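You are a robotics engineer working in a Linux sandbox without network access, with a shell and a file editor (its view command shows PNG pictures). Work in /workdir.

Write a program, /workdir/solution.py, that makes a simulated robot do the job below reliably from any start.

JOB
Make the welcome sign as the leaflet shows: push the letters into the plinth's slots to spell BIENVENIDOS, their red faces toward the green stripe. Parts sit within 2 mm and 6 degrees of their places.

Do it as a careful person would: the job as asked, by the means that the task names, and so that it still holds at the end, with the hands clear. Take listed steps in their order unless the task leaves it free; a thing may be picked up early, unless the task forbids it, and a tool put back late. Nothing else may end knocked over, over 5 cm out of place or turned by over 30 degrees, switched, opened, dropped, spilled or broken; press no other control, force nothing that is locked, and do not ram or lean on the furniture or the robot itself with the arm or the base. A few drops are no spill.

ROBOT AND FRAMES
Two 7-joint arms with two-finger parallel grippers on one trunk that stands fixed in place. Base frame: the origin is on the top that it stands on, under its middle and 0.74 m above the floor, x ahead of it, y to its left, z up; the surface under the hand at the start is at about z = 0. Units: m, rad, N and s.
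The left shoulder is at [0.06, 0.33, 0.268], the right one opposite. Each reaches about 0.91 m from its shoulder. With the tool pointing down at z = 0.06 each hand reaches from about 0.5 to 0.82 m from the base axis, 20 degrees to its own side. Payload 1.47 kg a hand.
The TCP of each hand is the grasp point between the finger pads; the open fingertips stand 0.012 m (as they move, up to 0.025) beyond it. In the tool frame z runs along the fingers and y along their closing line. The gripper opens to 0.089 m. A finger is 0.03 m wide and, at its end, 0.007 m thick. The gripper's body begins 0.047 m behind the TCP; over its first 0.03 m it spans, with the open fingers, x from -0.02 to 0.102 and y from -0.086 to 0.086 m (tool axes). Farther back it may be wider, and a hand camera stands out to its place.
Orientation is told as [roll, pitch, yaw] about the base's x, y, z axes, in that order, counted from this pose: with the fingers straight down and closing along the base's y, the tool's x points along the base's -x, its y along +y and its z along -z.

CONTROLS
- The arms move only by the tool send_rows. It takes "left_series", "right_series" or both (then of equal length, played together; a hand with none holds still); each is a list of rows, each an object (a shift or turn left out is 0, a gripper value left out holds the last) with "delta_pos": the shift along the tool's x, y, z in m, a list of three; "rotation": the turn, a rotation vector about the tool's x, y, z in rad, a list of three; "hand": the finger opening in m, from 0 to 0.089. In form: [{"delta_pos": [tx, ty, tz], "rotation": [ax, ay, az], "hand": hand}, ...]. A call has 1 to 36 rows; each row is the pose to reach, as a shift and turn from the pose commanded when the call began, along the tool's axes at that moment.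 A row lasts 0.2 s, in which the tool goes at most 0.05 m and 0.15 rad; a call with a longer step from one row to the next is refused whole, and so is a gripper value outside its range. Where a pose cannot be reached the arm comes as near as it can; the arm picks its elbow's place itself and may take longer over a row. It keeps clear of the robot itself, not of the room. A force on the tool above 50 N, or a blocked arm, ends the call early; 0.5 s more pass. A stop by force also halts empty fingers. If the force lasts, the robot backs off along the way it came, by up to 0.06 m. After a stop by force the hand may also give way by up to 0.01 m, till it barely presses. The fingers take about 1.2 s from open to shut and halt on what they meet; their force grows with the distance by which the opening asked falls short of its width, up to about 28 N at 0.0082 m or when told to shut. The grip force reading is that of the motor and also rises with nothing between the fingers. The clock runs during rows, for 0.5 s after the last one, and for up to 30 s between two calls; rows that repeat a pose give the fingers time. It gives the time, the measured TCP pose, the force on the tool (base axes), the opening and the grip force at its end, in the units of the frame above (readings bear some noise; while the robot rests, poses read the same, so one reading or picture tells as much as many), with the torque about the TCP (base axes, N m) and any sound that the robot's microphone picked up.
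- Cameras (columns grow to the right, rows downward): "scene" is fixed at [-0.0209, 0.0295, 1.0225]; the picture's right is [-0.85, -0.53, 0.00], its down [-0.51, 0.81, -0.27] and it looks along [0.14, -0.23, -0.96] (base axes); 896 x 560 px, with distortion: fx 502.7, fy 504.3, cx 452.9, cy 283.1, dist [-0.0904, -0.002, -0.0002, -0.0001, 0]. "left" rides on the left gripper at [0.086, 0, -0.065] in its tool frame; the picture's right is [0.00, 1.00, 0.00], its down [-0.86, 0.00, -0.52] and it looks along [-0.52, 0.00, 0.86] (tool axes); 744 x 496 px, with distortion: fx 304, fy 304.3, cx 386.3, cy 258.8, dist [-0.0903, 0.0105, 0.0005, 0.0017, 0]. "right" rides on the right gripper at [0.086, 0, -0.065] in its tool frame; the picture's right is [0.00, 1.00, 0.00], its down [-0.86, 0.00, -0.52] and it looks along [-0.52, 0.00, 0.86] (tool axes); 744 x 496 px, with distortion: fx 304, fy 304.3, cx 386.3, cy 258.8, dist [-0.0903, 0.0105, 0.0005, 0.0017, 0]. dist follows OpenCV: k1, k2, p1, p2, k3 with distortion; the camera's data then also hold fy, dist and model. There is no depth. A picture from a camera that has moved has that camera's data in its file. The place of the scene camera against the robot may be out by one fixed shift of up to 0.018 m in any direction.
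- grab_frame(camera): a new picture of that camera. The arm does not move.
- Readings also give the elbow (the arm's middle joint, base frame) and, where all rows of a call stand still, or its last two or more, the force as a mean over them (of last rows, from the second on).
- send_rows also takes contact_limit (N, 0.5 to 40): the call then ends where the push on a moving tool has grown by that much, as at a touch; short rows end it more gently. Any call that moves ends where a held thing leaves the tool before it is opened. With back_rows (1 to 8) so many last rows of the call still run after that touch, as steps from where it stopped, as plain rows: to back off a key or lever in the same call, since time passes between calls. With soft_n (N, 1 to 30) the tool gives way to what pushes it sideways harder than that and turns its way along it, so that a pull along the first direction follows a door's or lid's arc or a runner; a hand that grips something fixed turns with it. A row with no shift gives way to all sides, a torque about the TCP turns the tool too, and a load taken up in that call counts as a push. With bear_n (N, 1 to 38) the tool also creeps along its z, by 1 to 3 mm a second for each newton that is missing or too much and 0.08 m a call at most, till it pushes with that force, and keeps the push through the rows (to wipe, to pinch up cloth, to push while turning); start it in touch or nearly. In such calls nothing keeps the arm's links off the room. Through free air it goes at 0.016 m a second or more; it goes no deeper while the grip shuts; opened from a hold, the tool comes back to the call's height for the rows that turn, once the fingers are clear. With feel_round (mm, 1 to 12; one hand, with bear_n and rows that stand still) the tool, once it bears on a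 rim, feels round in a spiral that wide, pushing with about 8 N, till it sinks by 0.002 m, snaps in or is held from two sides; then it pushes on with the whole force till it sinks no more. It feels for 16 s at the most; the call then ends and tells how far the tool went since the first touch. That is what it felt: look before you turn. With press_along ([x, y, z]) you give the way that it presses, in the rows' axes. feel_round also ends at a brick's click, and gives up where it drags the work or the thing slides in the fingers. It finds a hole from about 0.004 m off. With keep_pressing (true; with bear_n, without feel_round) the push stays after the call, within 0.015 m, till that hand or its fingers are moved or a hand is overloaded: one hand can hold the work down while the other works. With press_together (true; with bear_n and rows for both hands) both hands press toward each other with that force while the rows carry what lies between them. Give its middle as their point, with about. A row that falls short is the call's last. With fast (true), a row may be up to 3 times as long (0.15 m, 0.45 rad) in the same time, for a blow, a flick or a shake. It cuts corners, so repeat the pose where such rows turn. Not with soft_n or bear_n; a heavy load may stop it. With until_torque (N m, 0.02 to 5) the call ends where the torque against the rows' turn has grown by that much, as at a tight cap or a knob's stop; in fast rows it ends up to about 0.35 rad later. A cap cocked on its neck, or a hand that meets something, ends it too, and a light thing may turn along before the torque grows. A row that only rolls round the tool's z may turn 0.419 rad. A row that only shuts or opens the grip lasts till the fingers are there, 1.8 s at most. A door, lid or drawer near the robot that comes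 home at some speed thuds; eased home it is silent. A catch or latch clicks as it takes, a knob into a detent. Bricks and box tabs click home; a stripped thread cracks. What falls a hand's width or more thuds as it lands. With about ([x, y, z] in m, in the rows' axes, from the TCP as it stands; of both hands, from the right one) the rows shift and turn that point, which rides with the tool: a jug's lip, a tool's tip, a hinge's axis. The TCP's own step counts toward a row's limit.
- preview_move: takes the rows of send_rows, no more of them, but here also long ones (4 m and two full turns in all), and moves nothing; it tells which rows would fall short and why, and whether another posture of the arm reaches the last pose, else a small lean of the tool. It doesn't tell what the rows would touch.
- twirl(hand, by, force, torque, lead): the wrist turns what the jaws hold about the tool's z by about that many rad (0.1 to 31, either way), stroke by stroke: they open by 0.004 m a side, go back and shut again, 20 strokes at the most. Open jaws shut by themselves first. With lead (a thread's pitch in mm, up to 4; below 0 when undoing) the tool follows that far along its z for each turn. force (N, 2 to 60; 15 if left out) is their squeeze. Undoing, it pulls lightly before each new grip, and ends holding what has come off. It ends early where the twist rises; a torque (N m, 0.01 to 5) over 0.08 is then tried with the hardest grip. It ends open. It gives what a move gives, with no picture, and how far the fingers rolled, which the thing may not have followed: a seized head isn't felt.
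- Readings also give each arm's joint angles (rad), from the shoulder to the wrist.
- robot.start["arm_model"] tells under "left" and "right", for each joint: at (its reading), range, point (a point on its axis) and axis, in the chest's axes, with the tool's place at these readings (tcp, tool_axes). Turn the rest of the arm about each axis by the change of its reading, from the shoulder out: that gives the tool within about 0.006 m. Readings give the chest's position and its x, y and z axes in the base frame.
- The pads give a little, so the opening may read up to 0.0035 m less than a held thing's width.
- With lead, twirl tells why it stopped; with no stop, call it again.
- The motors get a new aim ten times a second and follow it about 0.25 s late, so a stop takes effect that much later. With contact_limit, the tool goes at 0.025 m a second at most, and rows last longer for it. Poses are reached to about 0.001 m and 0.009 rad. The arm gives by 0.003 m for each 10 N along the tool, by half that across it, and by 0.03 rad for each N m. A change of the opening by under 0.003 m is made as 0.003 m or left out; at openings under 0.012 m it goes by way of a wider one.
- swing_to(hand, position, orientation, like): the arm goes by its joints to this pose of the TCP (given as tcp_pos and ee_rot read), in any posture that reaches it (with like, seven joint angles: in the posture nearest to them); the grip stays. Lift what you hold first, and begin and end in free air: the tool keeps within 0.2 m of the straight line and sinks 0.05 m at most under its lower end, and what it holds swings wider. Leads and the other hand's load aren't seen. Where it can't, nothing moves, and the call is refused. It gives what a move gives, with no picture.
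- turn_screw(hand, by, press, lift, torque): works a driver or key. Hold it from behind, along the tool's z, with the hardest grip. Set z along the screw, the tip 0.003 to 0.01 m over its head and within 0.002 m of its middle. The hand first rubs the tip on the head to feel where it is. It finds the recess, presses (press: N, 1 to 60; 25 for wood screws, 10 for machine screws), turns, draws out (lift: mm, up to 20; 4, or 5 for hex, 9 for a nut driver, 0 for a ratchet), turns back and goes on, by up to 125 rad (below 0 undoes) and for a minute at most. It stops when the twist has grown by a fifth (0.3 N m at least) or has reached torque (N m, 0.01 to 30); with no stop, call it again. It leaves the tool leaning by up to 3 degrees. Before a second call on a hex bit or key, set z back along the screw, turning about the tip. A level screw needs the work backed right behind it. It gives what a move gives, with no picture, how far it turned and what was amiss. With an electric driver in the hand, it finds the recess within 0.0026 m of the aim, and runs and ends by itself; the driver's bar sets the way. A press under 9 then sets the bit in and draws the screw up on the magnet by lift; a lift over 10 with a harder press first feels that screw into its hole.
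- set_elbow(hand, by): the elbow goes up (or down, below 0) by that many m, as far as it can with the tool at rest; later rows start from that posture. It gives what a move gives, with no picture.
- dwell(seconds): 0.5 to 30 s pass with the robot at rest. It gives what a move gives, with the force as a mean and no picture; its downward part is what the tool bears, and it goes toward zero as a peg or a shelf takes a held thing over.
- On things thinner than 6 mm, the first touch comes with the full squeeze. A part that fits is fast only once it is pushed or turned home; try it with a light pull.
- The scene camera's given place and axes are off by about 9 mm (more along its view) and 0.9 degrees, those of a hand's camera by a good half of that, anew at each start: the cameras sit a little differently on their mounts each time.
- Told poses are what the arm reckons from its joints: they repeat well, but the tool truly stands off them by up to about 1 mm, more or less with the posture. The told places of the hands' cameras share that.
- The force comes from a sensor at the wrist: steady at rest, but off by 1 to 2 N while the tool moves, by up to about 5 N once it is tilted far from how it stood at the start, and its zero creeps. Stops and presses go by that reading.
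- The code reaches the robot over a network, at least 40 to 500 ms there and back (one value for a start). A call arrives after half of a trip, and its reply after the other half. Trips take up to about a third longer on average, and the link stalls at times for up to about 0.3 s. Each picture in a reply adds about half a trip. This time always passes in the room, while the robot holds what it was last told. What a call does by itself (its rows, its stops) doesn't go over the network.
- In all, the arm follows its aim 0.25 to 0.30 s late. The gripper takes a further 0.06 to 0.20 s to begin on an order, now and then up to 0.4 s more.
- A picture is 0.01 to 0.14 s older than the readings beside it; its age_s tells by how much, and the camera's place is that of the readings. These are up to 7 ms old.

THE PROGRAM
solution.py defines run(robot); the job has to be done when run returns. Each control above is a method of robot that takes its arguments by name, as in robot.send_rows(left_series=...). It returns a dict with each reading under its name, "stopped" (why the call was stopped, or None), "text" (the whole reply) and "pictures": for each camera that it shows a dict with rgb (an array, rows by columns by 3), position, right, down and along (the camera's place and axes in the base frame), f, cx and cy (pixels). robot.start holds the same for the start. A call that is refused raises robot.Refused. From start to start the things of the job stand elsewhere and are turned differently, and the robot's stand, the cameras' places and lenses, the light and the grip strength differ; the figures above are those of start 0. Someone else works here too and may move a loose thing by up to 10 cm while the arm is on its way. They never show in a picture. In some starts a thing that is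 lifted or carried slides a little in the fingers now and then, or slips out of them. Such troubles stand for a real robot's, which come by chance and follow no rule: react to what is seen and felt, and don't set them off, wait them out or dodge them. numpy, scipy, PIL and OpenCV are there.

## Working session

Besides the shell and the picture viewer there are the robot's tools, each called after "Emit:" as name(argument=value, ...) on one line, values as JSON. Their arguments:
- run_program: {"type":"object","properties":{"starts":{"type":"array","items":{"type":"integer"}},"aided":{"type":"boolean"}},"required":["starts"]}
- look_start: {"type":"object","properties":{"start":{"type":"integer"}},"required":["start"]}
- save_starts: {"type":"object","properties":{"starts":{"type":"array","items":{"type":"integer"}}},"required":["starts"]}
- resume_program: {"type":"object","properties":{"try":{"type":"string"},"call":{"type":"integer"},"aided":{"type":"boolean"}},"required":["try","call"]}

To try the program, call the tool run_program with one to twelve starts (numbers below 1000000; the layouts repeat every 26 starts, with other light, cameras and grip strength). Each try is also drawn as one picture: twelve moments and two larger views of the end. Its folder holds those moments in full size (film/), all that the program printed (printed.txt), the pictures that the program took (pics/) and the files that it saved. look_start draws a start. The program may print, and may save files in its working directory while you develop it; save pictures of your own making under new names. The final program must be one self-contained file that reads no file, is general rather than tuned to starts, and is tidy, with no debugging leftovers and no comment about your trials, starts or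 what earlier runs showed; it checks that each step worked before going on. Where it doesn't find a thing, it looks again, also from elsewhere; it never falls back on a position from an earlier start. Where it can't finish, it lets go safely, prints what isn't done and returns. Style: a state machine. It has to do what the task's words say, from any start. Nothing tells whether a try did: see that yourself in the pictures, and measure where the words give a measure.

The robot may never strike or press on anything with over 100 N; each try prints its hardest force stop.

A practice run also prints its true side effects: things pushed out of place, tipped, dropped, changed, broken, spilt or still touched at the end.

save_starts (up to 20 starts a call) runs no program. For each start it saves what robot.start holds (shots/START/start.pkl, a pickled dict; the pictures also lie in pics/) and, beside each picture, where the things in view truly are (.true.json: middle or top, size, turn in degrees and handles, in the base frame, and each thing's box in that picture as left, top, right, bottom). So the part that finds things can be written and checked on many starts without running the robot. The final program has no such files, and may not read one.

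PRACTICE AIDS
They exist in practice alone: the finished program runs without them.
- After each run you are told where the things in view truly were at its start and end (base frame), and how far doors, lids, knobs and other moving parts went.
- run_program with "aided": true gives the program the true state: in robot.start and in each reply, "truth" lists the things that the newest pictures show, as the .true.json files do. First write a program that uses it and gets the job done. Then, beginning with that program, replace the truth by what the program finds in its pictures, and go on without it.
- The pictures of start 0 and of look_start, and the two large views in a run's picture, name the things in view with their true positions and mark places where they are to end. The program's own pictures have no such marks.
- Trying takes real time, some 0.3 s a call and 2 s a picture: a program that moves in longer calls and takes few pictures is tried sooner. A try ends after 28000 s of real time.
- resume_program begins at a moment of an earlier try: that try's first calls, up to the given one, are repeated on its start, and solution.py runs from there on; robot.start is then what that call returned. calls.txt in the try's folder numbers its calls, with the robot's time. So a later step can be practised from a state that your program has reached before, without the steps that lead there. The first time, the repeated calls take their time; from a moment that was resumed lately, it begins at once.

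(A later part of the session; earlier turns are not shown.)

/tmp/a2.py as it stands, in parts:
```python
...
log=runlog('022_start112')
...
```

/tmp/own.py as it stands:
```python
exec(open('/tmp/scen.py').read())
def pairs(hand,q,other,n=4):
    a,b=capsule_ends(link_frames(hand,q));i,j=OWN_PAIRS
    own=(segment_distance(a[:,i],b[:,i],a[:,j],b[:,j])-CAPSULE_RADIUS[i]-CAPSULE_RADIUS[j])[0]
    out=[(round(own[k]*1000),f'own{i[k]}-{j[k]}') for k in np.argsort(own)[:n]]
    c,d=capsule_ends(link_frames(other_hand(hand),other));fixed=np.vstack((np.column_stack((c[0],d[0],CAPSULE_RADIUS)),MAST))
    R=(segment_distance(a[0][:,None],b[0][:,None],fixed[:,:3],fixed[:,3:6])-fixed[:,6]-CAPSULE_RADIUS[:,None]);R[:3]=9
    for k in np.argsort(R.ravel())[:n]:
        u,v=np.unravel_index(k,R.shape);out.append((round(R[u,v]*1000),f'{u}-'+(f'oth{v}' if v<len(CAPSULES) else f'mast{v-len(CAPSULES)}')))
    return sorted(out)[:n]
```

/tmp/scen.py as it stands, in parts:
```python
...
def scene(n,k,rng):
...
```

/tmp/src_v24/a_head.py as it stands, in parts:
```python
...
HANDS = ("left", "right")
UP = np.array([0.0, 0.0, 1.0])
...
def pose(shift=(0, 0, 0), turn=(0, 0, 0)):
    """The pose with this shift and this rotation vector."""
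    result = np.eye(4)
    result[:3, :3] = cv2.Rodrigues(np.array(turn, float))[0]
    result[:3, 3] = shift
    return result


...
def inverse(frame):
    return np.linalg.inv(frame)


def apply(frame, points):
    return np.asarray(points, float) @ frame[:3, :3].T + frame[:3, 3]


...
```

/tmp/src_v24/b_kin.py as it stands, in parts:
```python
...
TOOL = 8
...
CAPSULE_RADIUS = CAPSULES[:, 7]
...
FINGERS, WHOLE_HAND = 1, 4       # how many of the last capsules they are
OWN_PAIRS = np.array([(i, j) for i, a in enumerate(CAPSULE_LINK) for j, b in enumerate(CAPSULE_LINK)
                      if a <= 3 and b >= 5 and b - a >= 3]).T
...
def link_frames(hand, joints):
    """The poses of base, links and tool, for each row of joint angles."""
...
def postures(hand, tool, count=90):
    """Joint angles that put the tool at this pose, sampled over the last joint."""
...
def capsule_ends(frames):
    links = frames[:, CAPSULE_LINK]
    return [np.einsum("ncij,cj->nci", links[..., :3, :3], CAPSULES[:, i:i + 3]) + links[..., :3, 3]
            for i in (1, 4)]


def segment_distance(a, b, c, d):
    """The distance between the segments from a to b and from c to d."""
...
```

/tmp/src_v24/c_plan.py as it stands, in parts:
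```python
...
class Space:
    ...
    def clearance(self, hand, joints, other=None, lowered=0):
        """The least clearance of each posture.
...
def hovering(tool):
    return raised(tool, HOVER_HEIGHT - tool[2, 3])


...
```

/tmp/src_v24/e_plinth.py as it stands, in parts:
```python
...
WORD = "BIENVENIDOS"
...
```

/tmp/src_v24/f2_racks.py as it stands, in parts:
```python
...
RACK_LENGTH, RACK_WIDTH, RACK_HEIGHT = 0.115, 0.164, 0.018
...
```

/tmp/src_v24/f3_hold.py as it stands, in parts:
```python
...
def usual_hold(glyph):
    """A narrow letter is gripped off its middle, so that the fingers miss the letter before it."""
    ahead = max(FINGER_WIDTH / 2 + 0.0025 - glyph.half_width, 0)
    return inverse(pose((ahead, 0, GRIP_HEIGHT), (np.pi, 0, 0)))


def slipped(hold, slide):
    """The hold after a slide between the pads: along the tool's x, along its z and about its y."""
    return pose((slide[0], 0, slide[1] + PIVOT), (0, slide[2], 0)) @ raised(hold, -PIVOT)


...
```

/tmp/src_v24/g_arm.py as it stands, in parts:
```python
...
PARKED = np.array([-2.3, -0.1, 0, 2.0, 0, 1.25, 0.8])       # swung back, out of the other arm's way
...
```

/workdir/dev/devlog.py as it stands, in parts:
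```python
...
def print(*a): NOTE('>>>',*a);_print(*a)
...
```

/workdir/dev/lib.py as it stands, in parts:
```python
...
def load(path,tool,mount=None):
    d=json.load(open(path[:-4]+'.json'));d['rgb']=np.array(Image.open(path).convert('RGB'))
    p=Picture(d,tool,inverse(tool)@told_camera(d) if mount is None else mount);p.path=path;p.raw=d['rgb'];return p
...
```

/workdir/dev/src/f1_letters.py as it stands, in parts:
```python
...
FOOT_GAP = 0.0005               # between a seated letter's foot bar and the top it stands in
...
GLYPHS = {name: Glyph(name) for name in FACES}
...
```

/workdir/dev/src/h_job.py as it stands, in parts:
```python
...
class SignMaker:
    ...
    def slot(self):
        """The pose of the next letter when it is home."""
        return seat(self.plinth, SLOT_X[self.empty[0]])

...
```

```bash
cd /workdir; cat > /tmp/t3.py <<'EOF'
exec(open('/tmp/own.py').read())
rng=np.random.default_rng(0)
j=scene(18,0,rng)
for k in (7,8,9):
  j.empty=[k]
  for lean in (-12,0,12):
    hold=slipped(usual_hold(GLYPHS[WORD[k]]),(0,0,np.radians(lean)))
    home=j.slot()@inverse(hold)
    for name,T in(('home',home),('hover',hovering(home))):
      for h in HANDS:
        P=postures(h,T)
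        if not len(P): print(k,lean,name,h,'none');continue
        c=j.space.clearance(h,P,PARKED,FINGERS);q=P[c.argmax()]
        print(k,lean,name,h[0],T[:2,3],round(c.max()*1000),np.round(q,1),pairs(h,q,PARKED,3))
EOF
python3 /tmp/t3.py
```

```text
7 -12 home l [ 0.1913 -0.2844] 26 [ 1.3  0.6  0.   1.8  0.1  0.6 -0.3] [(46, '17-oth3'), (49, '16-oth0'), (49, '16-oth1')]
7 -12 home r [ 0.1913 -0.2844] 29 [ 1.2 -0.2 -0.4  2.8  2.8 -0.8 -0.4] [(49, 'own0-16'), (49, 'own1-16'), (56, 'own0-18')]
7 -12 hover l [ 0.1913 -0.2844] -11 [ 2.2  0.7 -1.1  1.6  0.8  1.1 -0.7] [(9, '17-oth3'), (20, '9-mast2'), (22, '10-mast2')]
7 -12 hover r [ 0.1913 -0.2844] 25 [ 0.7 -1.2 -0.   3.  -0.2  1.6  2.3] [(45, 'own2-16'), (49, 'own1-16'), (52, 'own2-17')]
7 0 home l [ 0.1911 -0.2885] 2 [ 1.   0.8  0.5  1.4 -0.4  1.  -0. ] [(22, '13-oth3'), (22, '14-oth3'), (27, '14-oth4')]
7 0 home r [ 0.1911 -0.2885] 19 [ 0.9 -0.4 -0.4  2.9  2.9 -0.7 -0.8] [(39, 'own1-16'), (40, 'own0-16'), (43, 'own2-14')]
7 0 hover l [ 0.1911 -0.2885] -14 [-1.1 -0.9  2.   1.3  0.8  1.4 -0.7] [(6, '17-oth3'), (10, '9-mast2'), (12, '10-mast2')]
7 0 hover r [ 0.1911 -0.2885] 17 [ 0.4 -1.4 -0.   3.  -0.   1.6  2. ] [(37, 'own2-16'), (39, 'own1-16'), (49, 'own2-15')]
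7 12 home l [ 0.191  -0.2927] -32 [ 1.1  1.   0.5  1.  -0.5  1.4 -0. ] [(-12, '13-oth3'), (-12, '14-oth3'), (1, '13-oth4')]
7 12 home r [ 0.191  -0.2927] 13 [ 0.  -0.4 -0.2  2.9 -2.9 -0.7 -1.9] [(33, 'own1-16'), (34, 'own0-16'), (42, 'own2-14')]
7 12 hover l [ 0.191  -0.2927] -32 [ 1.2  1.6  2.7  0.7 -2.6  2.4 -0. ] [(-12, '14-oth3'), (-12, '14-oth4'), (-1, '15-oth3')]
7 12 hover r [ 0.191  -0.2927] 11 [ 0.2 -1.5 -0.2  3.   0.   1.6  1.8] [(31, 'own2-16'), (33, 'own1-16'), (44, 'own2-15')]
8 -12 home l [ 0.1903 -0.3114] 14 [ 1.3  0.6  0.1  1.6 -0.   0.7 -0.2] [(34, '17-oth3'), (37, '16-oth1'), (38, '16-oth0')]
8 -12 home r [ 0.1903 -0.3114] 17 [ 0.6 -0.3 -0.   2.8  2.9 -0.7 -0.7] [(37, 'own1-16'), (38, 'own0-16'), (50, 'own0-18')]
8 -12 hover l [ 0.1903 -0.3114] -15 [ 2.1  0.8 -1.1  1.5  0.9  1.2 -0.7] [(5, '17-oth3'), (6, '9-mast2'), (8, '10-mast2')]
8 -12 hover r [ 0.1903 -0.3114] 15 [ 0.3 -1.4  0.1  3.  -0.1  1.6  2. ] [(35, 'own2-16'), (37, 'own1-16'), (47, 'own2-15')]
8 0 home l [ 0.1902 -0.3155] -17 [ 1.1  0.9  0.5  1.3 -0.4  1.1 -0. ] [(3, '13-oth3'), (3, '14-oth3'), (10, '14-oth4')]
8 0 home r [ 0.1902 -0.3155] 12 [ 2.8  0.4 -2.8  2.9 -2.9 -0.7 -1.8] [(32, 'own1-16'), (33, 'own0-16'), (38, 'own2-14')]
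8 0 hover l [ 0.1902 -0.3155] -21 [-2.  -1.8 -0.4  1.1 -2.6  2.3  0. ] [(-1, '14-oth3'), (-1, '14-oth4'), (1, '16-oth3')]
8 0 hover r [ 0.1902 -0.3155] 10 [ 0.1 -1.5 -0.   3.  -0.   1.6  1.8] [(30, 'own2-16'), (32, 'own1-16'), (43, 'own2-15')]
8 12 home l [ 0.19   -0.3197] -37 [-2.  -1.3 -2.   0.6 -1.1  1.8  0. ] [(-17, '13-oth3'), (-17, '14-oth3'), (-3, '13-oth4')]
8 12 home r [ 0.19   -0.3197] 11 [-0.1 -0.4 -0.3  2.9 -3.  -0.7 -2. ] [(31, 'own0-16'), (31, 'own1-16'), (43, 'own2-14')]
8 12 hover left none
8 12 hover r [ 0.19   -0.3197] 9 [-0.  -1.5 -0.2  3.   0.   1.6  1.5] [(29, 'own2-16'), (31, 'own1-16'), (42, 'own2-15')]
9 -12 home l [ 0.1889 -0.3508] -8 [ 1.1  0.8  0.3  1.4 -0.2  0.8 -0.1] [(12, '14-oth3'), (14, '15-oth3'), (16, '13-oth3')]
9 -12 home r [ 0.1889 -0.3508] 11 [ 0.  -0.4  0.3  2.9  3.  -0.7 -1.1] [(31, 'own0-16'), (31, 'own1-16'), (43, 'own2-14')]
9 -12 hover l [ 0.1889 -0.3508] -31 [ 1.2  0.7  0.2  1.3 -0.1  1.  -0.2] [(-11, '16-oth3'), (0, '15-oth3'), (2, '16-oth2')]
9 -12 hover r [ 0.1889 -0.3508] 9 [-0.  -1.5  0.2  3.  -0.   1.6  1.6] [(29, 'own2-16'), (31, 'own1-16'), (42, 'own2-15')]
9 0 home l [ 0.1888 -0.3549] -35 [ 1.1  1.   0.5  0.9 -0.5  1.3 -0. ] [(-15, '13-oth3'), (-15, '14-oth3'), (-5, '14-oth4')]
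9 0 home r [ 0.1888 -0.3549] 12 [ 0.3 -0.4 -0.3  2.9  2.9 -0.7 -1.4] [(32, 'own1-16'), (33, 'own0-16'), (38, 'own2-14')]
9 0 hover l [ 0.1888 -0.3549] -41 [-1.9 -1.  -2.7  0.6 -0.4  1.5 -0.1] [(-21, '16-oth3'), (-19, '14-oth3'), (-19, '14-oth4')]
9 0 hover r [ 0.1888 -0.3549] 10 [-0.2 -1.5  0.   3.   0.   1.6  1.4] [(30, 'own2-16'), (32, 'own1-16'), (43, 'own2-15')]
9 12 home left none
9 12 home r [ 0.1887 -0.3591] 18 [-0.7 -0.3  0.1  2.8 -2.9 -0.7 -2.4] [(38, 'own0-16'), (38, 'own1-16'), (50, 'own0-18')]
9 12 hover left none
9 12 hover r [ 0.1887 -0.3591] 16 [-0.4 -1.4 -0.1  3.   0.1  1.6  1.2] [(36, 'own2-16'), (38, 'own1-16'), (48, 'own2-15')]
```

```bash
cd /workdir; cat > /tmp/t4.py <<'EOF'
exec(open('/tmp/own.py').read())
rows=[]
for f in sorted(glob.glob('/workdir/runs/*/log.pkl')):
    try: L=pickle.load(open(f,'rb'))
    except Exception as ex: continue
    for e in L:
        if not isinstance(e,dict) or 'joints' not in e or e.get('control') not in('send_rows','swing_to'): continue
        r=e['reply'];h=e['args'].get('hand') or ('left' if 'left_series' in e['args'] else 'right')
        rows.append((f.split('/')[3],e['n'],h,e['joints'][h],r[h+'_finger_gap'],"robot's body" in r.get('text',''),e['control']))
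pickle.dump(rows,open('/tmp/rows.pkl','wb'))
Q=np.array([r[3] for r in rows]);a,b=capsule_ends(link_frames('right',Q));i,j=OWN_PAIRS
own=segment_distance(a[:,i],b[:,i],a[:,j],b[:,j])-CAPSULE_RADIUS[i]-CAPSULE_RADIUS[j]
m=own.min(1);seen=set()
F=link_frames('right',Q)
for k in np.argsort(m):
    if m[k]>0.041: break
    r=rows[k];key=(r[0],r[5],tuple(np.round(r[3],1)))
    if key in seen: continue
    seen.add(key)
    T=F[k,TOOL];col=apply(inverse(T),(0.06,-0.33,apply(T,(0,0,-0.08))[2]))
    print(r[0],r[1],r[2][0],r[6][:4],'BLOCK' if r[5] else '     ','g%2.0f'%(r[4]*1000),np.round(r[3],1),'z%.0f'%(T[2,3]*1000),'col',(col*1000).round(),*[f'{i[p]}-{j[p]}:{own[k,p]*1000:.0f}' for p in np.argsort(own[k])[:3]])
print(len(rows))
EOF
python3 /tmp/t4.py | cut -c1-200 | tail -130
```

```text
023_start118 137 r swin       g30 [ 0.7  0.9 -2.5  2.7 -2.6 -1.3  2.6] z190 col [-129.   56.  -80.] 2-16:39 2-15:41 1-16:51
024_start131 438 r swin       g30 [-0.6 -0.6  0.8  2.5 -2.7 -1.2 -2.3] z201 col [-13. 200. -78.] 3-16:39 3-15:51 3-18:60
022_start117 315 r send       g30 [ 1.5 -1.1 -0.7  2.8  2.5 -1.4 -0.4] z187 col [-15. 151. -81.] 2-16:39 2-15:52 1-16:53
022_start112 827 l swin       g30 [ 0.2 -1.1  0.1  2.7  0.1  1.8  0.2] z258 col [-130.   47.  -54.] 2-18:39 1-18:39 3-18:44
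023_start130 878 r swin       g32 [ 1.5 -1.4  0.1  3.  -0.2  1.6 -1.4] z205 col [  -0. -141.  -81.] 2-16:39 1-16:43 2-15:52
023_start118 144 r send       g 9 [ 0.7  0.9 -2.5  2.7 -2.6 -1.2  2.6] z190 col [-130.   55.  -80.] 2-16:39 2-15:41 1-16:52
014_start0 14 r swin       g30 [ 0.6 -1.2 -0.2  2.9 -0.2  1.4 -2.6] z214 col [174. -61. -80.] 2-17:39 1-17:41 3-17:61
023_start132 216 r send       g 9 [ 0.6  1.  -2.5  2.8 -2.6 -1.3  2.4] z191 col [-130.   55.  -80.] 2-16:39 2-15:42 1-16:52
023_start130 243 r swin       g30 [ 0.3 -1.1 -0.7  2.8  2.5 -1.4 -1.6] z190 col [-131.   53.  -80.] 2-16:39 2-15:42 1-16:53
024_start138 224 r swin       g30 [ 0.7  0.9 -2.5  2.8 -2.6 -1.3  2.5] z190 col [-130.   54.  -80.] 2-16:39 2-15:42 1-16:52
023_start130 1296 r send       g29 [ 2.7  1.2 -2.4  2.8 -2.4 -1.5 -0. ] z190 col [  34. -147.  -80.] 2-16:39 2-15:51 1-16:53
017_start1 260 r swin       g30 [ 2.3 -1.7 -0.3  3.  -0.8  2.1 -1.3] z217 col [  90. -111. -133.] 2-17:39 2-16:46 1-17:49
022_start112 623 r swin       g30 [ 0.9 -1.7 -1.   2.6 -0.6  2.2  1.3] z192 col [-153.    3.   -3.] 1-18:39 0-18:39 2-18:61
023_start130 886 r swin       g32 [-2.7  0.7 -2.7  2.7 -2.8 -1.1  0.8] z190 col [  35. -143.  -80.] 2-16:39 1-16:49 2-15:51
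023_start130 250 r send       g 9 [ 0.3 -1.  -0.7  2.8  2.5 -1.3 -1.6] z190 col [-131.   55.  -80.] 2-16:39 2-15:42 1-16:53
023_start133 140 r send       g 9 [ 0.7  1.  -2.5  2.8 -2.6 -1.3  2.5] z190 col [-130.   55.  -80.] 2-16:39 2-15:42 1-16:52
022_start112 1288 r swin       g30 [-0.  -0.9  0.3  2.7 -0.   1.8 -0.6] z248 col [-130.  -74.  -15.] 1-18:39 2-18:47 0-18:52
023_start116 796 r send       g30 [-1.  -0.6  0.5  2.6 -2.8 -1.  -2.4] z187 col [-62. 162. -81.] 3-16:39 3-15:47 2-16:51
023_start112 218 r swin       g30 [ 0.7  0.9 -2.5  2.8 -2.6 -1.3  2.5] z190 col [-130.   55.  -81.] 2-16:39 2-15:42 1-16:52
023_start110 464 r send       g 9 [ 0.1 -1.1  0.4  3.1  0.4  1.1  1.7] z107 col [ 80. 164. -80.] 4-11:39 2-12:40 3-11:40
024_start137 209 r send       g 9 [ 0.2 -1.  -0.7  2.8  2.5 -1.3 -1.6] z190 col [-131.   55.  -80.] 2-16:39 2-15:42 1-16:53
018_start20 208 r swin       g30 [-0.2 -0.8 -0.5  2.7  2.7 -1.2 -2. ] z190 col [-129.   55.  -80.] 2-16:39 2-15:43 1-16:51
021_start15 245 r swin       g30 [-0.3 -1.4 -0.2  3.  -0.2  1.4 -2.2] z193 col [ 127. -102.  -94.] 2-17:39 1-17:43 3-17:48
019_start5 237 r swin       g30 [ 0.7 -0.5 -0.5  2.5  2.9 -1.1  0.4] z215 col [201.  -1. -80.] 2-17:39 1-17:48 3-17:101
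022_start112 1376 r swin       g30 [ 1.  -1.2 -0.7  2.6  2.7 -1.5 -1. ] z232 col [-78. 117. -59.] 2-16:39 2-18:40 1-18:47
017_start3 228 r send       g30 [-2.7 -0.4  1.1  2.7 -2.6 -0.7  2.7] z69 col [-188.   54.  -80.] 3-14:39 3-13:45 3-15:48
023_start131 586 r send       g30 [ 0.3 -0.9 -1.   3.   2.2 -1.  -1.4] z70 col [-129.   54.  -80.] 2-12:39 2-14:40 2-11:43
024_start116 199 r swin       g30 [ 0.3 -1.1 -0.7  2.8  2.5 -1.4 -1.6] z190 col [-131.   55.  -80.] 2-16:39 2-15:42 1-16:53
024_start116 174 r swin       g30 [ 1.5 -1.1 -0.9  3.   1.8 -0.1  1.9] z196 col [ 190.  -48. -290.] 2-12:39 2-11:42 1-12:49
024_start130 334 r send       g 9 [ 0.3 -0.5 -0.4  2.8  2.9 -0.8 -1.2] z109 col [  4. 138. -80.] 1-16:39 0-16:43 2-15:45
023_start116 492 r send       g 9 [ 0.9 -1.4 -0.8  3.2 -0.8  1.3  2.4] z100 col [ 43. 163. -82.] 2-13:39 4-11:46 1-13:49
024_start135 208 r swin       g30 [-0.1 -0.8 -0.6  2.7  2.7 -1.2 -1.9] z190 col [-130.   55.  -80.] 2-16:39 2-15:43 1-16:52
022_start112 1920 r swin       g30 [-1.  -1.2 -0.1  2.9  0.1  1.6  0.6] z179 col [-108.   88.  -51.] 0-18:39 1-18:40 2-16:48
022_start112 1179 r swin       g30 [-1.4 -0.6  0.2  2.6 -3.  -0.8 -0.3] z193 col [ 185.    5. -129.] 2-17:39 1-17:43 3-17:45
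022_start105 213 r send       g 9 [ 0.3 -0.9 -0.9  3.   2.3 -1.  -1.5] z89 col [-128.   54.  -80.] 2-14:39 2-15:42 1-16:50
018_start4 221 r swin       g30 [ 0.7  0.9 -2.5  2.7 -2.6 -1.3  2.6] z190 col [-129.   57.  -80.] 2-16:39 2-15:42 1-16:52
024_start137 202 r swin       g30 [ 0.3 -1.1 -0.7  2.8  2.5 -1.4 -1.6] z189 col [-131.   55.  -80.] 2-16:39 2-15:42 1-16:53
017_start3 152 r send       g 9 [ 0.1 -0.8  0.7  3.   0.7  0.9 -1.2] z90 col [-170. -165.  -83.] 3-11:39 4-11:39 3-12:49
022_start112 177 r swin       g30 [-0.6 -1.6 -0.7  2.9 -0.5  1.7  1.9] z193 col [-52. 138. -67.] 2-16:39 1-16:50 2-15:52
023_start112 225 r send       g 9 [ 0.7  1.  -2.5  2.7 -2.6 -1.3  2.5] z190 col [-130.   56.  -80.] 2-16:39 2-15:42 1-16:52
023_start130 892 r send       g32 [-2.8  0.7 -2.7  2.7 -2.8 -1.1  0.8] z190 col [  36. -143.  -80.] 2-16:39 1-16:49 2-15:52
019_start10 149 r swin       g30 [ 0.8  0.9 -2.5  2.7 -2.7 -1.2  2.6] z190 col [-129.   56.  -80.] 2-16:39 2-15:42 1-16:52
023_start133 133 r swin       g30 [ 0.7  0.9 -2.5  2.8 -2.6 -1.3  2.5] z189 col [-130.   56.  -80.] 2-16:39 2-15:42 1-16:52
023_start116 488 r send       g 9 [ 0.9 -1.4 -0.8  3.2 -0.8  1.4  2.4] z102 col [ 45. 161. -82.] 2-13:39 4-11:47 1-13:49
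022_start118 141 r swin       g30 [ 0.7  0.9 -2.5  2.7 -2.6 -1.3  2.6] z190 col [-130.   55.  -80.] 2-16:39 2-15:42 1-16:52
022_start112 1706 l swin       g30 [-0.3 -1.4  0.4  2.9  0.4  1.6  1. ] z208 col [-10. 162. -81.] 3-16:39 2-16:46 3-15:50
022_start112 164 r swin       g30 [-0.9 -1.3  0.1  2.9 -0.1  1.6 -1.3] z207 col [ -19. -138.  -76.] 2-16:39 1-16:42 2-15:52
024_start138 231 r send       g 9 [ 0.7  0.9 -2.5  2.7 -2.6 -1.3  2.5] z190 col [-131.   54.  -80.] 2-16:40 2-15:42 1-16:53
022_start114 220 r send       g 9 [ 0.7  0.9 -2.5  2.7 -2.6 -1.2  2.6] z190 col [-130.   55.  -80.] 2-16:40 2-15:42 1-16:52
018_start15 114 r send       g 9 [ 1.7  0.6 -2.5  2.9 -2.7 -0.9  0.3] z118 col [  64. -121.  -79.] 1-16:40 2-15:40 2-14:43
022_start112 1514 r swin       g30 [ 0.6 -1.2  0.5  2.8  0.4  1.5  2.2] z215 col [175.  74. -80.] 2-17:40 3-17:43 1-17:50
024_start131 281 r send       g30 [ 0.3 -0.9 -1.   3.   2.2 -1.  -1.4] z70 col [-129.   55.  -80.] 2-12:40 2-14:41 2-11:44
022_start112 1015 r swin       g21 [-2.2 -1.8  0.2  2.3 -1.1  2.9  1.1] z375 col [-164. -136. -186.] 7-18:40 6-18:70 5-18:103
022_start118 148 r send       g 9 [ 0.7  0.9 -2.5  2.7 -2.6 -1.3  2.5] z191 col [-131.   55.  -80.] 2-16:40 2-15:42 1-16:52
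017_start3 229 r send       g 9 [-2.7 -0.4  1.2  2.7 -2.6 -0.7  2.7] z69 col [-188.   54.  -80.] 3-14:40 3-13:46 3-15:49
022_start112 1817 r swin       g30 [-0.6 -1.4 -0.1  2.9 -0.1  1.7 -0.2] z204 col [-121.  -49.  -73.] 2-16:40 2-15:41 1-16:42
023_start130 368 r swin       g30 [ 2.  -0.9 -0.7  2.7  2.7 -1.3 -1.5] z212 col [-102.  103.  -70.] 2-16:40 2-15:48 2-18:51
022_start112 2029 r swin       g30 [-1.1 -1.1  0.1  2.7  0.1  1.8  0.2] z258 col [-133.   43.  -54.] 1-18:40 2-18:41 3-18:50
022_start112 421 r swin       g30 [ 0.2 -1.1 -0.7  2.7 -0.3  1.8  0.8] z212 col [-148.   39.   -6.] 1-18:40 0-18:42 2-18:56
024_start136 302 r send       g30 [ 1.6 -1.1 -0.8  2.8  2.5 -1.4 -0.2] z187 col [  8. 153. -80.] 2-16:40 2-15:53 1-16:54
024_start136 201 r send       g 9 [ 2.8  1.6 -1.9  3.   1.2  1.6  1.5] z89 col [155. 152. -81.] 2-12:40 2-11:43 1-12:52
022_start117 276 r swin       g30 [ 0.5 -0.7 -0.4  2.7  2.9 -1.1 -0.4] z199 col [ 96. 120. -89.] 2-17:40 2-16:51 1-17:53
026_start148 298 l swin       g30 [-1.7  0.7 -2.8  2.6 -2.9 -1.2  2.1] z225 col [-116.  -68.  -87.] 2-16:40 2-15:45 2-18:48
017_start3 153 r send       g 9 [ 0.  -0.8  0.7  3.   0.6  0.9 -1.2] z90 col [-170. -166.  -83.] 3-11:40 4-11:40 3-12:49
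017_start3 154 r send       g30 [ 0.1 -0.8  0.7  3.   0.6  0.9 -1.2] z90 col [-170. -166.  -83.] 4-11:40 3-11:40 3-12:49
022_start105 210 r send       g30 [ 0.3 -1.  -0.9  2.9  2.4 -1.1 -1.5] z109 col [-128.   53.  -79.] 2-15:40 2-14:41 1-16:50
022_start105 207 r swin       g30 [ 0.3 -1.  -0.7  2.8  2.5 -1.4 -1.6] z190 col [-132.   56.  -80.] 2-16:40 2-15:43 1-16:54
023_start116 487 r send       g 9 [ 0.8 -1.3 -0.6  3.2 -0.6  1.3  2.3] z109 col [ 45. 161. -82.] 2-13:40 4-11:46 1-13:48
018_start9 208 r swin       g30 [ 0.3 -1.1 -0.7  2.8  2.5 -1.4 -1.6] z190 col [-132.   55.  -80.] 2-16:40 2-15:43 1-16:54
018_start9 212 r send       g30 [ 0.3 -0.8 -1.   3.   2.2 -0.9 -1.4] z69 col [-129.   55.  -80.] 2-14:40 2-12:43 2-11:47
019_start10 154 r send       g 9 [ 0.7  0.6 -2.2  3.  -2.4 -0.8  2.5] z69 col [-129.   55.  -80.] 2-14:40 2-15:49 0-16:51
023_start116 482 r send       g 9 [ 0.  -1.1  0.5  3.1  0.5  1.1  1.5] z109 col [ 46. 186. -80.] 4-11:40 3-11:40 2-12:45
019_start5 207 r send       g30 [ 0.3 -0.8 -1.   3.   2.2 -0.9 -1.4] z69 col [-129.   55.  -80.] 2-14:40 2-12:44 2-11:48
013_start0 43 l send       g60 [-0.4 -1.2  0.8  2.8  1.5  1.7  1.4] z242 col [ 174.  200. -254.] 3-12:40 3-11:40 4-11:51
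019_start10 155 r send       g 9 [ 0.7  0.7 -2.3  2.9 -2.4 -0.9  2.5] z89 col [-128.   56.  -80.] 2-14:40 2-15:43 1-16:51
023_start110 481 r send       g 9 [ 1.1 -1.7 -0.9  3.1 -0.9  1.6  2.7] z106 col [ 76. 139. -84.] 2-13:40 4-11:48 1-13:51
018_start9 214 r send       g 9 [ 0.3 -0.9 -0.9  3.   2.3 -1.  -1.5] z90 col [-129.   55.  -80.] 2-14:40 2-15:43 1-16:51
022_start112 764 r swin       g30 [-0.8 -1.3 -0.   2.9  0.   1.6  1. ] z208 col [-77. 112. -70.] 2-16:40 1-16:42 1-18:47
023_start131 588 r send       g 9 [ 0.3 -1.  -1.   3.   2.3 -1.1 -1.4] z89 col [-129.   54.  -80.] 2-14:40 2-15:43 1-16:51
022_start112 457 r swin       g30 [ 0.3 -1.5 -0.2  2.8 -0.4  1.8 -1.7] z254 col [  84. -105. -103.] 2-17:40 1-17:42 2-16:47
023_start110 244 r send       g30 [ 2.8  1.6 -1.9  3.   1.2  1.6  1.5] z89 col [156. 152. -81.] 2-12:40 2-11:44 1-12:52
024_start116 265 r swin       g30 [ 1.5 -0.7 -0.4  2.6  2.8 -1.2 -0.6] z219 col [ 53. 135. -81.] 2-16:40 1-16:50 2-15:51
024_start131 283 r send       g 9 [ 0.3 -1.  -1.   3.   2.3 -1.1 -1.4] z89 col [-129.   56.  -80.] 2-14:40 2-15:43 1-16:51
022_start118 659 r swin       g30 [-2.1 -1.8 -0.4  1.9  0.8  2.9  0.8] z388 col [290.  10. -41.] 7-18:40 6-18:51 5-18:93
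017_start1 263 r swin       g30 [ 0.5 -1.2 -0.3  2.9 -0.3  1.4 -2.8] z227 col [ 196.    9. -104.] 2-17:40 1-17:47 3-17:89
022_start107 273 r send       g30 [-2.7 -0.4  1.2  2.7 -2.5 -0.7  2.7] z69 col [-189.   56.  -80.] 3-14:40 3-13:46 3-15:49
020_start15 140 r send       g30 [ 0.7  0.6 -2.3  3.  -2.4 -0.8  2.5] z69 col [-129.   55.  -80.] 2-14:40 2-15:49 0-16:51
023_start116 486 r send       g 9 [ 0.  -1.1  0.5  3.1  0.5  1.1  1.4] z110 col [ 44. 184. -82.] 4-11:40 3-11:41 2-12:42
017_start3 118 r send       g 9 [ 0.7  0.7 -2.3  2.9 -2.4 -0.9  2.5] z90 col [-129.   54.  -80.] 2-14:40 2-15:43 1-16:50
024_start110 216 r send       g 9 [ 0.3 -0.8 -1.   3.   2.2 -0.9 -1.4] z69 col [-129.   55.  -80.] 2-14:40 2-12:44 2-11:48
022_start110 365 r send       g 9 [ 2.8  1.6 -1.9  3.   1.2  1.6  1.5] z89 col [156. 152. -81.] 2-12:40 2-11:44 1-12:52
024_start134 219 r swin       g30 [ 0.7  0.9 -2.5  2.7 -2.6 -1.2  2.6] z189 col [-131.   57.  -81.] 2-16:40 2-15:43 1-16:53
010_start9 96 r send       g30 [-0.4 -0.7 -0.4  2.7  2.8 -1.1 -2.2] z185 col [-129.   54.  -81.] 2-16:40 2-15:44 1-16:51
017_start0 161 r send       g 9 [ 0.3 -0.8 -1.   3.   2.2 -0.9 -1.4] z69 col [-130.   54.  -81.] 2-14:40 2-12:43 2-11:47
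022_start112 1982 r swin       g30 [-0.3 -0.9 -0.2  2.6  0.   1.8  0.4] z275 col [-140.   62.  -11.] 1-18:40 2-18:41 3-18:60
018_start15 116 r send       g 9 [ 1.7  0.6 -2.5  2.9 -2.7 -0.9  0.4] z120 col [  64. -122.  -79.] 1-16:40 2-15:41 2-14:44
017_start0 159 r send       g30 [ 0.3 -1.  -0.9  2.9  2.4 -1.1 -1.5] z109 col [-129.   54.  -80.] 2-15:40 2-14:41 1-16:51
019_start5 209 r send       g 9 [ 0.3 -0.9 -0.9  3.   2.3 -1.  -1.5] z89 col [-129.   55.  -80.] 2-14:40 2-15:44 1-16:51
019_start10 152 r send       g30 [ 0.7  0.8 -2.4  2.9 -2.5 -1.   2.5] z109 col [-128.   55.  -80.] 2-15:40 2-14:41 1-16:50
019_start15 144 r swin       g30 [ 0.9  0.8 -2.6  2.7 -2.7 -1.2  2.7] z190 col [-130.   55.  -81.] 2-16:40 2-15:43 1-16:52
024_start136 211 r send       g30 [ 0.3 -0.8 -1.   3.   2.2 -0.9 -1.4] z69 col [-130.   55.  -80.] 2-14:41 2-12:44 2-11:48
022_start112 1730 r swin       g30 [ 1.  -1.  -0.6  2.6 -0.3  1.9  0.5] z230 col [-152.  -25.   -4.] 1-18:41 0-18:47 2-18:48
017_start1 164 r send       g 9 [ 0.3 -0.9 -0.9  3.   2.3 -1.  -1.5] z89 col [-129.   55.  -80.] 2-14:41 2-15:44 1-16:51
017_start0 162 r send       g 9 [ 0.3 -0.9 -0.9  3.   2.3 -1.  -1.5] z90 col [-130.   54.  -81.] 2-14:41 2-15:44 1-16:52
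017_start1 163 r send       g 9 [ 0.3 -0.8 -1.   3.   2.2 -0.9 -1.4] z69 col [-129.   55.  -80.] 2-14:41 2-12:44 2-11:48
017_start0 152 r send       g 9 [ 0.1 -0.8  0.7  3.   0.6  0.9  2.1] z89 col [190. 138. -80.] 3-11:41 4-11:41 3-12:52
026_start148 182 l swin       g30 [ 2.5 -0.6 -0.3  2.7  2.6 -1.2  2.4] z205 col [   4. -151.  -81.] 2-16:41 1-16:52 2-15:54
019_start15 148 r send       g30 [ 0.7  0.6 -2.2  3.  -2.4 -0.8  2.5] z69 col [-129.   55.  -80.] 2-14:41 2-15:50 0-16:51
023_start112 18 r swin       g30 [ 1.5 -1.4 -0.6  2.8 -0.6  1.6 -2.7] z222 col [196.  45. -86.] 2-17:41 1-17:53 2-16:106
022_start114 213 r swin       g30 [ 0.9  0.8 -2.6  2.7 -2.7 -1.2  2.7] z190 col [-130.   56.  -81.] 2-16:41 2-15:43 1-16:52
023_start112 222 r send       g30 [ 0.6  0.7 -2.2  3.  -2.3 -0.8  2.4] z69 col [-129.   56.  -80.] 2-14:41 2-15:50 0-16:52
022_start112 526 r swin       g30 [ 1.6 -1.5 -0.4  2.9 -0.4  1.8  0.5] z197 col [-134.  -21.  -80.] 2-15:41 2-16:42 1-15:50
022_start112 1479 r swin       g30 [ 0.6 -1.2 -0.2  2.8 -0.2  1.8 -0.5] z246 col [ -86. -106.  -61.] 2-18:41 1-18:42 2-16:50
017_start3 116 r send       g30 [ 0.7  0.6 -2.2  3.  -2.4 -0.8  2.5] z70 col [-129.   54.  -80.] 2-14:41 2-15:50 0-16:51
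018_start4 156 r send       g 9 [ 0.1 -0.9  0.6  3.   0.6  1.  -1.7] z101 col [ -65. -207.  -80.] 3-11:41 4-11:41 2-12:53
020_start15 136 r swin       g30 [ 0.9  0.8 -2.6  2.7 -2.7 -1.2  2.7] z190 col [-130.   56.  -80.] 2-16:41 2-15:43 1-16:52
022_start118 679 r swin       g33 [-1.5 -1.2  0.5  2.8  0.3  1.6  1.1] z203 col [ -8. 164. -53.] 3-16:41 2-16:48 3-15:52
019_start15 152 r send       g 9 [ 0.7  0.8 -2.4  2.9 -2.5 -1.   2.5] z119 col [-129.   55.  -80.] 2-15:41 2-14:44 1-16:51
024_start134 25 r swin       g30 [ 1.  -1.5 -0.3  3.  -0.1  1.6 -1.5] z213 col [  25. -140.  -90.] 2-16:41 1-16:45 2-15:54
024_start139 208 r send       g 9 [ 0.3 -0.8 -1.   3.   2.2 -0.9 -1.4] z69 col [-130.   56.  -80.] 2-14:41 2-12:44 2-11:48
023_start110 252 r send       g30 [ 0.3 -1.  -0.9  2.9  2.4 -1.1 -1.5] z109 col [-129.   54.  -80.] 2-15:41 2-14:42 1-16:51
017_start0 153 r send       g30 [ 0.1 -0.7  0.7  3.   0.6  0.9  2.1] z89 col [191. 138. -80.] 3-11:41 4-11:41 3-12:52
024_start131 280 r send       g30 [ 0.3 -1.  -0.9  2.9  2.3 -1.1 -1.4] z110 col [-129.   56.  -80.] 2-15:41 2-14:42 1-16:51
024_start139 209 r send       g 9 [ 0.3 -0.9 -0.9  3.   2.3 -1.  -1.5] z90 col [-130.   55.  -81.] 2-14:41 2-15:44 1-16:52
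023_start130 429 r swin       g29 [ 2.  -1.7 -0.5  3.  -0.7  1.9 -1.3] z187 col [  82. -123. -102.] 2-16:41 2-17:48 2-15:50
023_start130 550 r swin       g29 [ 2.3 -0.9 -0.6  2.7  2.6 -1.3 -1. ] z215 col [-56. 139. -80.] 2-16:41 2-15:53 1-16:54
018_start9 211 r send       g30 [ 0.3 -1.  -0.9  2.9  2.4 -1.1 -1.5] z109 col [-129.   55.  -80.] 2-15:41 2-14:42 1-16:51
021_start5 321 r send       g 9 [ 0.3 -0.8 -1.   3.   2.2 -0.9 -1.4] z69 col [-129.   55.  -80.] 2-14:41 2-12:45 2-11:49
019_start15 150 r send       g 9 [ 0.7  0.7 -2.3  2.9 -2.4 -0.9  2.5] z89 col [-130.   55.  -81.] 2-14:41 2-15:44 1-16:52
16127
```

```bash
cd /workdir; python3 /tmp/t4.py | cut -c5-170 | head -62 | awk '{$2="";print}'
```

```text
start130  r send g26 [-1. 0.2 2.3 2.9 2.8 -0.4 1.9] z34 col [ 32. -147. -80.] 3-14:11 3-13:13 2-14:31
start15  r send g 9 [ 1.4 1.2 -2.5 2.9 -2.5 -1.4 0.1] z179 col [ 24. -121. -80.] 2-16:11 2-15:24 1-16:25
start15  r send BLOCK g 9 [ 1.4 1.2 -2.5 2.9 -2.5 -1.4 0. ] z177 col [ 24. -122. -80.] 2-16:12 2-15:24 1-16:26
start118  r swin g30 [-1.2 -1.3 0.8 1.9 0.3 2.8 2.3] z387 col [ 108. -201. 23.] 3-18:14 4-18:14 6-18:48
start130  r send g32 [-1.2 0.7 2.7 2.7 2.8 -1.1 1.9] z190 col [ 32. -148. -80.] 3-16:15 2-16:26 3-15:27
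start130  r send g 9 [-0.3 -1.1 0.9 2.9 1.2 0.3 -0.4] z272 col [-175. 98. -322.] 3-11:15 3-12:15 4-11:27
start20  l swin g30 [ 2.6 -1.2 0.1 2.2 -0.3 2.8 0.9] z429 col [ 2. -41. -115.] 5-18:16 4-18:18 6-18:22
start130  r send g26 [-1.1 0.3 2.4 2.9 2.7 -0.5 1.9] z56 col [ 32. -148. -80.] 3-14:16 3-13:25 3-15:33
start112  r send BLOCK g30 [-1. -1.3 0.1 2.9 0.3 1.8 0.5] z212 col [-68. 100. -66.] 2-16:18 3-18:19 3-16:21
start112  r send g36 [-1. -1.3 0.1 2.9 0.3 1.8 0.5] z212 col [-68. 100. -66.] 2-16:18 3-18:19 3-16:21
start112  r send g30 [-0.9 -1.5 0.3 2.9 0.3 1.8 0.6] z230 col [-56. 107. -75.] 2-16:19 3-18:19 3-16:20
start112  r send BLOCK g30 [-0.9 -1.5 0.3 2.9 0.3 1.8 0.6] z231 col [-56. 107. -75.] 2-16:19 3-18:19 3-16:20
start112  r send g30 [-1.4 -1.2 0.1 2.8 0.2 1.8 0.6] z241 col [-77. 93. -59.] 2-18:19 3-18:21 1-18:25
start15  r send g30 [ 1. -1. -0.6 2.8 2.4 -1.3 1.4] z198 col [ 171. -22. -125.] 2-17:20 1-17:31 0-17:63
start130  r send g32 [ 2.5 -1.7 -0.4 2.9 -0.6 2. -0.9] z199 col [ 39. -125. -91.] 2-16:21 2-15:33 1-16:34
start15  r send g30 [ 1.1 -1. -0.6 2.8 2.3 -1.3 1.4] z198 col [ 170. -30. -125.] 2-17:21 1-17:31 0-17:63
start112  r swin g30 [ 0.6 -1.3 -0.6 2.7 2.5 -1.4 0.7] z231 col [ 135. 86. -102.] 2-17:21 1-17:34 4-17:55
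start15  r send g30 [ 1. -1. -0.6 2.8 2.4 -1.2 1.4] z198 col [ 171. -24. -126.] 2-17:21 1-17:32 0-17:63
start15  r send g30 [ 1. -1. -0.6 2.8 2.3 -1.3 1.4] z198 col [ 171. -27. -127.] 2-17:21 1-17:32 0-17:63
start130  r swin g29 [-1.3 0.6 2.8 2.7 2.9 -1.1 1.8] z190 col [ 32. -147. -80.] 3-16:22 2-16:29 3-15:34
start112  r send g30 [-1.9 -0.7 0.2 2.7 -2.8 -1. -0.9] z205 col [ 152. 55. -121.] 2-17:22 1-17:26 3-17:31
start15  r send g 9 [ 2.1 0.8 -2.7 2.7 -2.8 -1.1 0.7] z189 col [ 23. -129. -80.] 2-16:22 1-16:33 2-15:35
start15  r send BLOCK g 9 [ 2.1 0.7 -2.7 2.7 -2.8 -1.1 0.8] z183 col [ 23. -129. -80.] 2-16:22 1-16:33 2-15:35
start130  r send g26 [-1.3 0.6 2.7 2.7 2.9 -1.1 1.8] z190 col [ 32. -149. -80.] 3-16:22 2-16:31 3-15:35
start112  l send BLOCK g45 [-0.3 -1.3 0.1 2.8 0.3 1.8 0.9] z248 col [-39. 119. -74.] 3-18:23 2-18:25 2-16:33
start15  r send BLOCK g 9 [ 1.4 1.1 -2.4 3. -2.4 -1.3 0. ] z130 col [ 24. -121. -80.] 2-15:23 1-16:24 2-16:26
start112  r send g30 [-1.5 -1.2 -0.1 2.9 0.2 1.7 0.8] z196 col [-48. 114. -56.] 2-16:23 1-16:28 3-16:32
start112  l send g51 [-0.3 -1.3 0.1 2.8 0.3 1.8 0.9] z248 col [-39. 120. -74.] 3-18:23 2-18:26 2-16:33
start112  r swin g30 [ 0.1 -0.2 -0.2 2.6 3. -1.3 3. ] z199 col [-117. -68. -21.] 1-18:24 0-18:24 2-18:46
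start112  r send g30 [ 0.7 -1.3 -0.5 2.7 2.5 -1.5 0.5] z238 col [ 95. 100. -105.] 2-17:24 1-17:35 4-17:39
start112  r swin g30 [ 1.6 -0.9 -1. 2.6 2.7 -1.6 -2.3] z216 col [-130. -46. -15.] 1-18:24 0-18:27 2-18:36
start15  r swin g30 [-0.7 -0.7 0.2 2.7 -3. -0.9 -0.1] z198 col [ 172. -20. -126.] 2-17:24 3-17:29 1-17:31
start112  r swin g30 [ 0.6 -1.4 -0.5 2.9 -0.5 1.9 0.2] z202 col [-95. -81. -55.] 2-16:24 1-18:26 0-18:26
start112  r swin g30 [ 0.5 -0.9 0.1 2.7 -0.1 1.8 -0.2] z246 col [-131. -46. -15.] 1-18:24 2-18:34 0-18:38
start112  r swin g30 [-1.1 -1.1 0.2 2.7 0.1 1.8 3. ] z259 col [140. -15. -51.] 2-17:24 1-17:31 3-17:33
start112  r swin g30 [-0.8 -1.5 0.3 3. 0.3 1.6 2. ] z200 col [105. 94. -87.] 2-17:24 1-17:28 3-16:29
start112  r swin g30 [ 1.3 -1.5 -0.8 2.8 -0.6 2.2 0.5] z193 col [-92. -92. -34.] 1-18:24 0-18:24 2-16:31
start112  r swin g30 [-0.6 -1. -0.6 2.8 2.7 -1.1 -0.6] z174 col [ 35. 128. -89.] 2-16:24 2-15:33 1-16:34
start112  r swin g30 [ 0.4 -1.6 -0.2 2.9 -0.4 1.8 -1.6] z238 col [ 77. -93. -100.] 2-17:25 1-17:27 2-16:27
start112  r swin g30 [ 1.6 -1.7 -0.8 2.6 -0.5 2.3 1.2] z220 col [-134. -38. -13.] 1-18:25 0-18:29 2-18:36
start112  r swin g30 [ 0.8 -1.2 -0.7 2.8 -0.4 1.9 0.4] z200 col [-124. -60. -19.] 1-18:25 0-18:25 2-18:44
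start112  r swin g30 [-0.1 -1.1 -0.2 2.7 -0.1 1.8 0.3] z267 col [-130. 15. -46.] 1-18:25 2-18:26 0-18:48
start112  r swin g30 [ 0.5 -1. -0.1 2.8 -0.3 1.8 -0.3] z215 col [-94. -91. -33.] 1-18:25 0-18:28 2-18:36
start112  r send g30 [-0.9 -1.1 -0.2 2.8 0.1 1.8 0.7] z222 col [-78. 99. -41.] 1-18:25 0-18:30 2-18:33
start137  r swin g30 [ 2.1 -2. -0.3 3.1 -0.9 2.1 -1.5] z190 col [ 105. -85. -141.] 2-17:25 1-17:31 2-15:34
start112  r swin g30 [-0.6 -1.5 -0.7 2.7 -0.2 1.9 1.5] z250 col [-85. 97. -37.] 1-18:25 2-18:26 0-18:40
start112  r swin g30 [ 0.9 -0.7 -0.6 2.7 2.7 -1.4 -3. ] z214 col [-92. -87. -55.] 2-16:25 1-18:28 2-18:28
start112  r swin g30 [-0.2 -0.9 -0.3 2.7 -0.1 1.7 0.3] z211 col [-140. 17. -10.] 1-18:25 0-18:27 2-18:49
start112  r swin g30 [ 0.8 -1.5 -0.8 2.7 -0.4 2. 1.2] z220 col [-136. 35. -12.] 1-18:26 0-18:29 2-18:37
start112  r swin g30 [-0.2 -1.3 -0.8 2.8 -0.3 1.8 1.1] z196 col [-117. 71. -21.] 1-18:26 0-18:26 2-18:48
start112  r swin g30 [ 0.4 -1.7 -0.9 2.7 -0.5 2. 1.6] z203 col [-119. 68. -21.] 1-18:26 0-18:26 2-18:42
start111  r swin g30 [ 2.1 -1.9 -0.3 3.1 -0.9 2. -1.5] z191 col [ 105. -86. -141.] 2-17:26 1-17:31 2-15:35
start112  r swin g30 [ 0.1 -0.6 -0.2 2.5 3. -1.4 -0.1] z259 col [121. 53. -56.] 2-17:26 2-18:32 1-18:33
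start112  r swin g30 [-0.7 -0.9 0.2 2.7 0.2 1.8 0. ] z222 col [-133. 43. -14.] 1-18:26 0-18:30 2-18:37
start130  r swin g32 [ 1.2 -1.6 0.4 3. 0.1 1.6 -2. ] z199 col [ 37. -124. -90.] 3-17:26 2-16:29 1-16:32
start112  r swin g30 [ 1. -1.1 -0.5 2.8 -0.4 1.9 -0. ] z212 col [-92. -94. -34.] 1-18:26 0-18:28 2-18:34
start112  l swin g45 [ 1.7 -1.6 -0.6 2.7 -0.4 2.1 -1.7] z259 col [126. -47. -55.] 2-17:26 2-18:28 1-17:33
start112  r swin g30 [ 1.3 -1.5 -0.8 2.7 -0.5 2.1 0.7] z203 col [-121. -66. -20.] 1-18:26 0-18:27 2-18:41
start130  r send g29 [ 1.5 -0.7 0.1 2.7 2.9 -1.1 1.6] z198 col [ 40. -122. -91.] 2-16:26 1-16:30 2-15:39
start112  r swin g30 [ 0.4 -1. -0.5 2.5 -0.1 1.9 0.8] z288 col [-137. 51. -12.] 2-18:26 1-18:33 0-18:69
start130  r swin g29 [ 1.6 -0.7 0.1 2.7 2.9 -1.1 1.7] z198 col [ 40. -122. -91.] 2-16:26 1-16:31 2-15:39
start130  r swin g29 [ 2. -1.5 -0.2 3. -0.4 1.7 -1.3] z198 col [ 38. -127. -90.] 2-16:27 1-16:36 2-15:39Traceback (most recent call last):
  File "/tmp/t4.py", line 21, in <module>
    print(r[0],r[1],r[2][0],r[6][:4],'BLOCK' if r[5] else '     ','g%2.0f'%(r[4]*1000),np.round(r[3],1),'z%.0f'%(T[2,3]*1000),'col',(col*1000).round(),*[f'{i[p]}-{j[p]}:{own[k,p]*1000:.0f}' for p in np.argsort(own[k])[:3]])
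    ~~~~~^^^^^^^^^^^^^^^^^^^^^^^^^^^^^^^^^^^^^^^^^^^^^^^^^^^^^^^^^^^^^^^^^^^^^^^^^^^^^^^^^^^^^^^^^^^^^^^^^^^^^^^^^^^^^^^^^^^^^^^^^^^^^^^^^^^^^^^^^^^^^^^^^^^^^^^^^^^^^^^^^^^^^^^^^^^^^^^^^^^^^^^^^^^^^^^^^^^^^^^^^^^^^^^^^^^^^^
BrokenPipeError: [Errno 32] Broken pipe
```

```bash
cd /workdir; cat > /tmp/t3.py <<'EOF'
exec(open('/tmp/own.py').read())
rng=np.random.default_rng(0)
j=scene(18,0,rng)
for g,p in (('V',(0.065,0.21)),('S',(0.065,0.15))):
  place=pose((*p,RACK_HEIGHT+FOOT_GAP),-np.pi/2*UP)
  for lean in ((6,12) if g=='V' else (-12,-6)):
    hold=slipped(usual_hold(GLYPHS[g]),(0,0,np.radians(lean)))
    home=place@inverse(hold)
    for name,T in(('home',home),('hover',hovering(home))):
      for h in HANDS:
        P=postures(h,T)
        c=j.space.clearance(h,P,PARKED,WHOLE_HAND);q=P[c.argmax()]
        print(g,lean,name,h[0],round(c.max()*1000),np.round(q,1),pairs(h,q,PARKED,3))
EOF
python3 /tmp/t3.py
```

```text
V 6 home l 18 [ 2.3 -0.3 -0.6  2.9  2.9 -0.7 -2.8] [(38, 'own0-18'), (45, 'own0-15'), (45, 'own1-15')]
V 6 home r 18 [-2.2 -0.5 -2.5  2.  -0.4  0.6 -2.8] [(38, '18-oth0'), (45, '15-oth0'), (45, '15-oth1')]
V 6 hover l 18 [ 1.5 -1.3  0.   3.  -0.   1.6 -0. ] [(38, 'own0-18'), (38, 'own1-18'), (43, 'own2-15')]
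V 6 hover r 15 [-0.7 -0.3  2.2  1.9  0.3  0.9  2.9] [(35, '15-oth2'), (36, '16-oth2'), (38, '18-oth0')]
V 12 home l 16 [ 2.7 -0.2 -1.   2.8  2.9 -0.7 -2.8] [(36, 'own0-18'), (48, '12-mast2'), (54, '13-mast2')]
V 12 home r 16 [-1.2 -0.4  2.8  2.2  0.3  0.4  2.9] [(36, '18-oth0'), (39, '10-mast2'), (43, '11-mast2')]
V 12 hover l 16 [ 2.4 -0.5 -0.6  2.6  2.9 -1.2 -2.7] [(36, 'own0-18'), (36, 'own1-18'), (44, 'own2-15')]
V 12 hover r 16 [ 2.6  0.2 -1.1  2.1  0.3  0.8  2.9] [(36, '18-oth0'), (36, '18-oth1'), (46, '15-oth2')]
S -12 home l 20 [ 1.9 -0.4 -0.2  2.9  2.9 -0.4 -2.8] [(40, 'own2-14'), (43, 'own2-13'), (46, 'own1-14')]
S -12 home r 16 [-2.7 -1.5 -1.5  1.8 -1.3  1.8 -2.4] [(36, '14-oth2'), (39, '13-oth2'), (46, '14-oth1')]
S -12 hover l 30 [-2.7  0.9 -2.6  2.8 -2.5 -1.1  2.1] [(58, 'own2-15'), (63, 'own2-16'), (71, 'own1-15')]
S -12 hover r 6 [ 0.9  1.9  2.5  1.7 -1.8  2.6 -2.3] [(26, '13-oth5'), (26, '14-oth5'), (27, '13-oth6')]
S -6 home l 18 [ 1.  -0.3  0.4  2.8 -2.9 -0.5  2.7] [(38, '17-mast1'), (47, 'own3-14'), (53, 'own2-14')]
S -6 home r 18 [ 0.4  1.3  1.6  2.  -1.3  1.6 -2.4] [(38, '17-mast1'), (60, '17-mast2'), (61, '17-mast0')]
S -6 hover l 30 [-2.8  0.8 -2.5  2.7 -2.6 -1.2  2.2] [(71, 'own2-15'), (73, 'own2-16'), (78, '17-mast2')]
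S -6 hover r 34 [ 0.5  1.6  2.   1.8 -1.4  2.1 -2.3] [(54, '13-oth5'), (54, '14-oth5'), (55, '14-oth6')]
```

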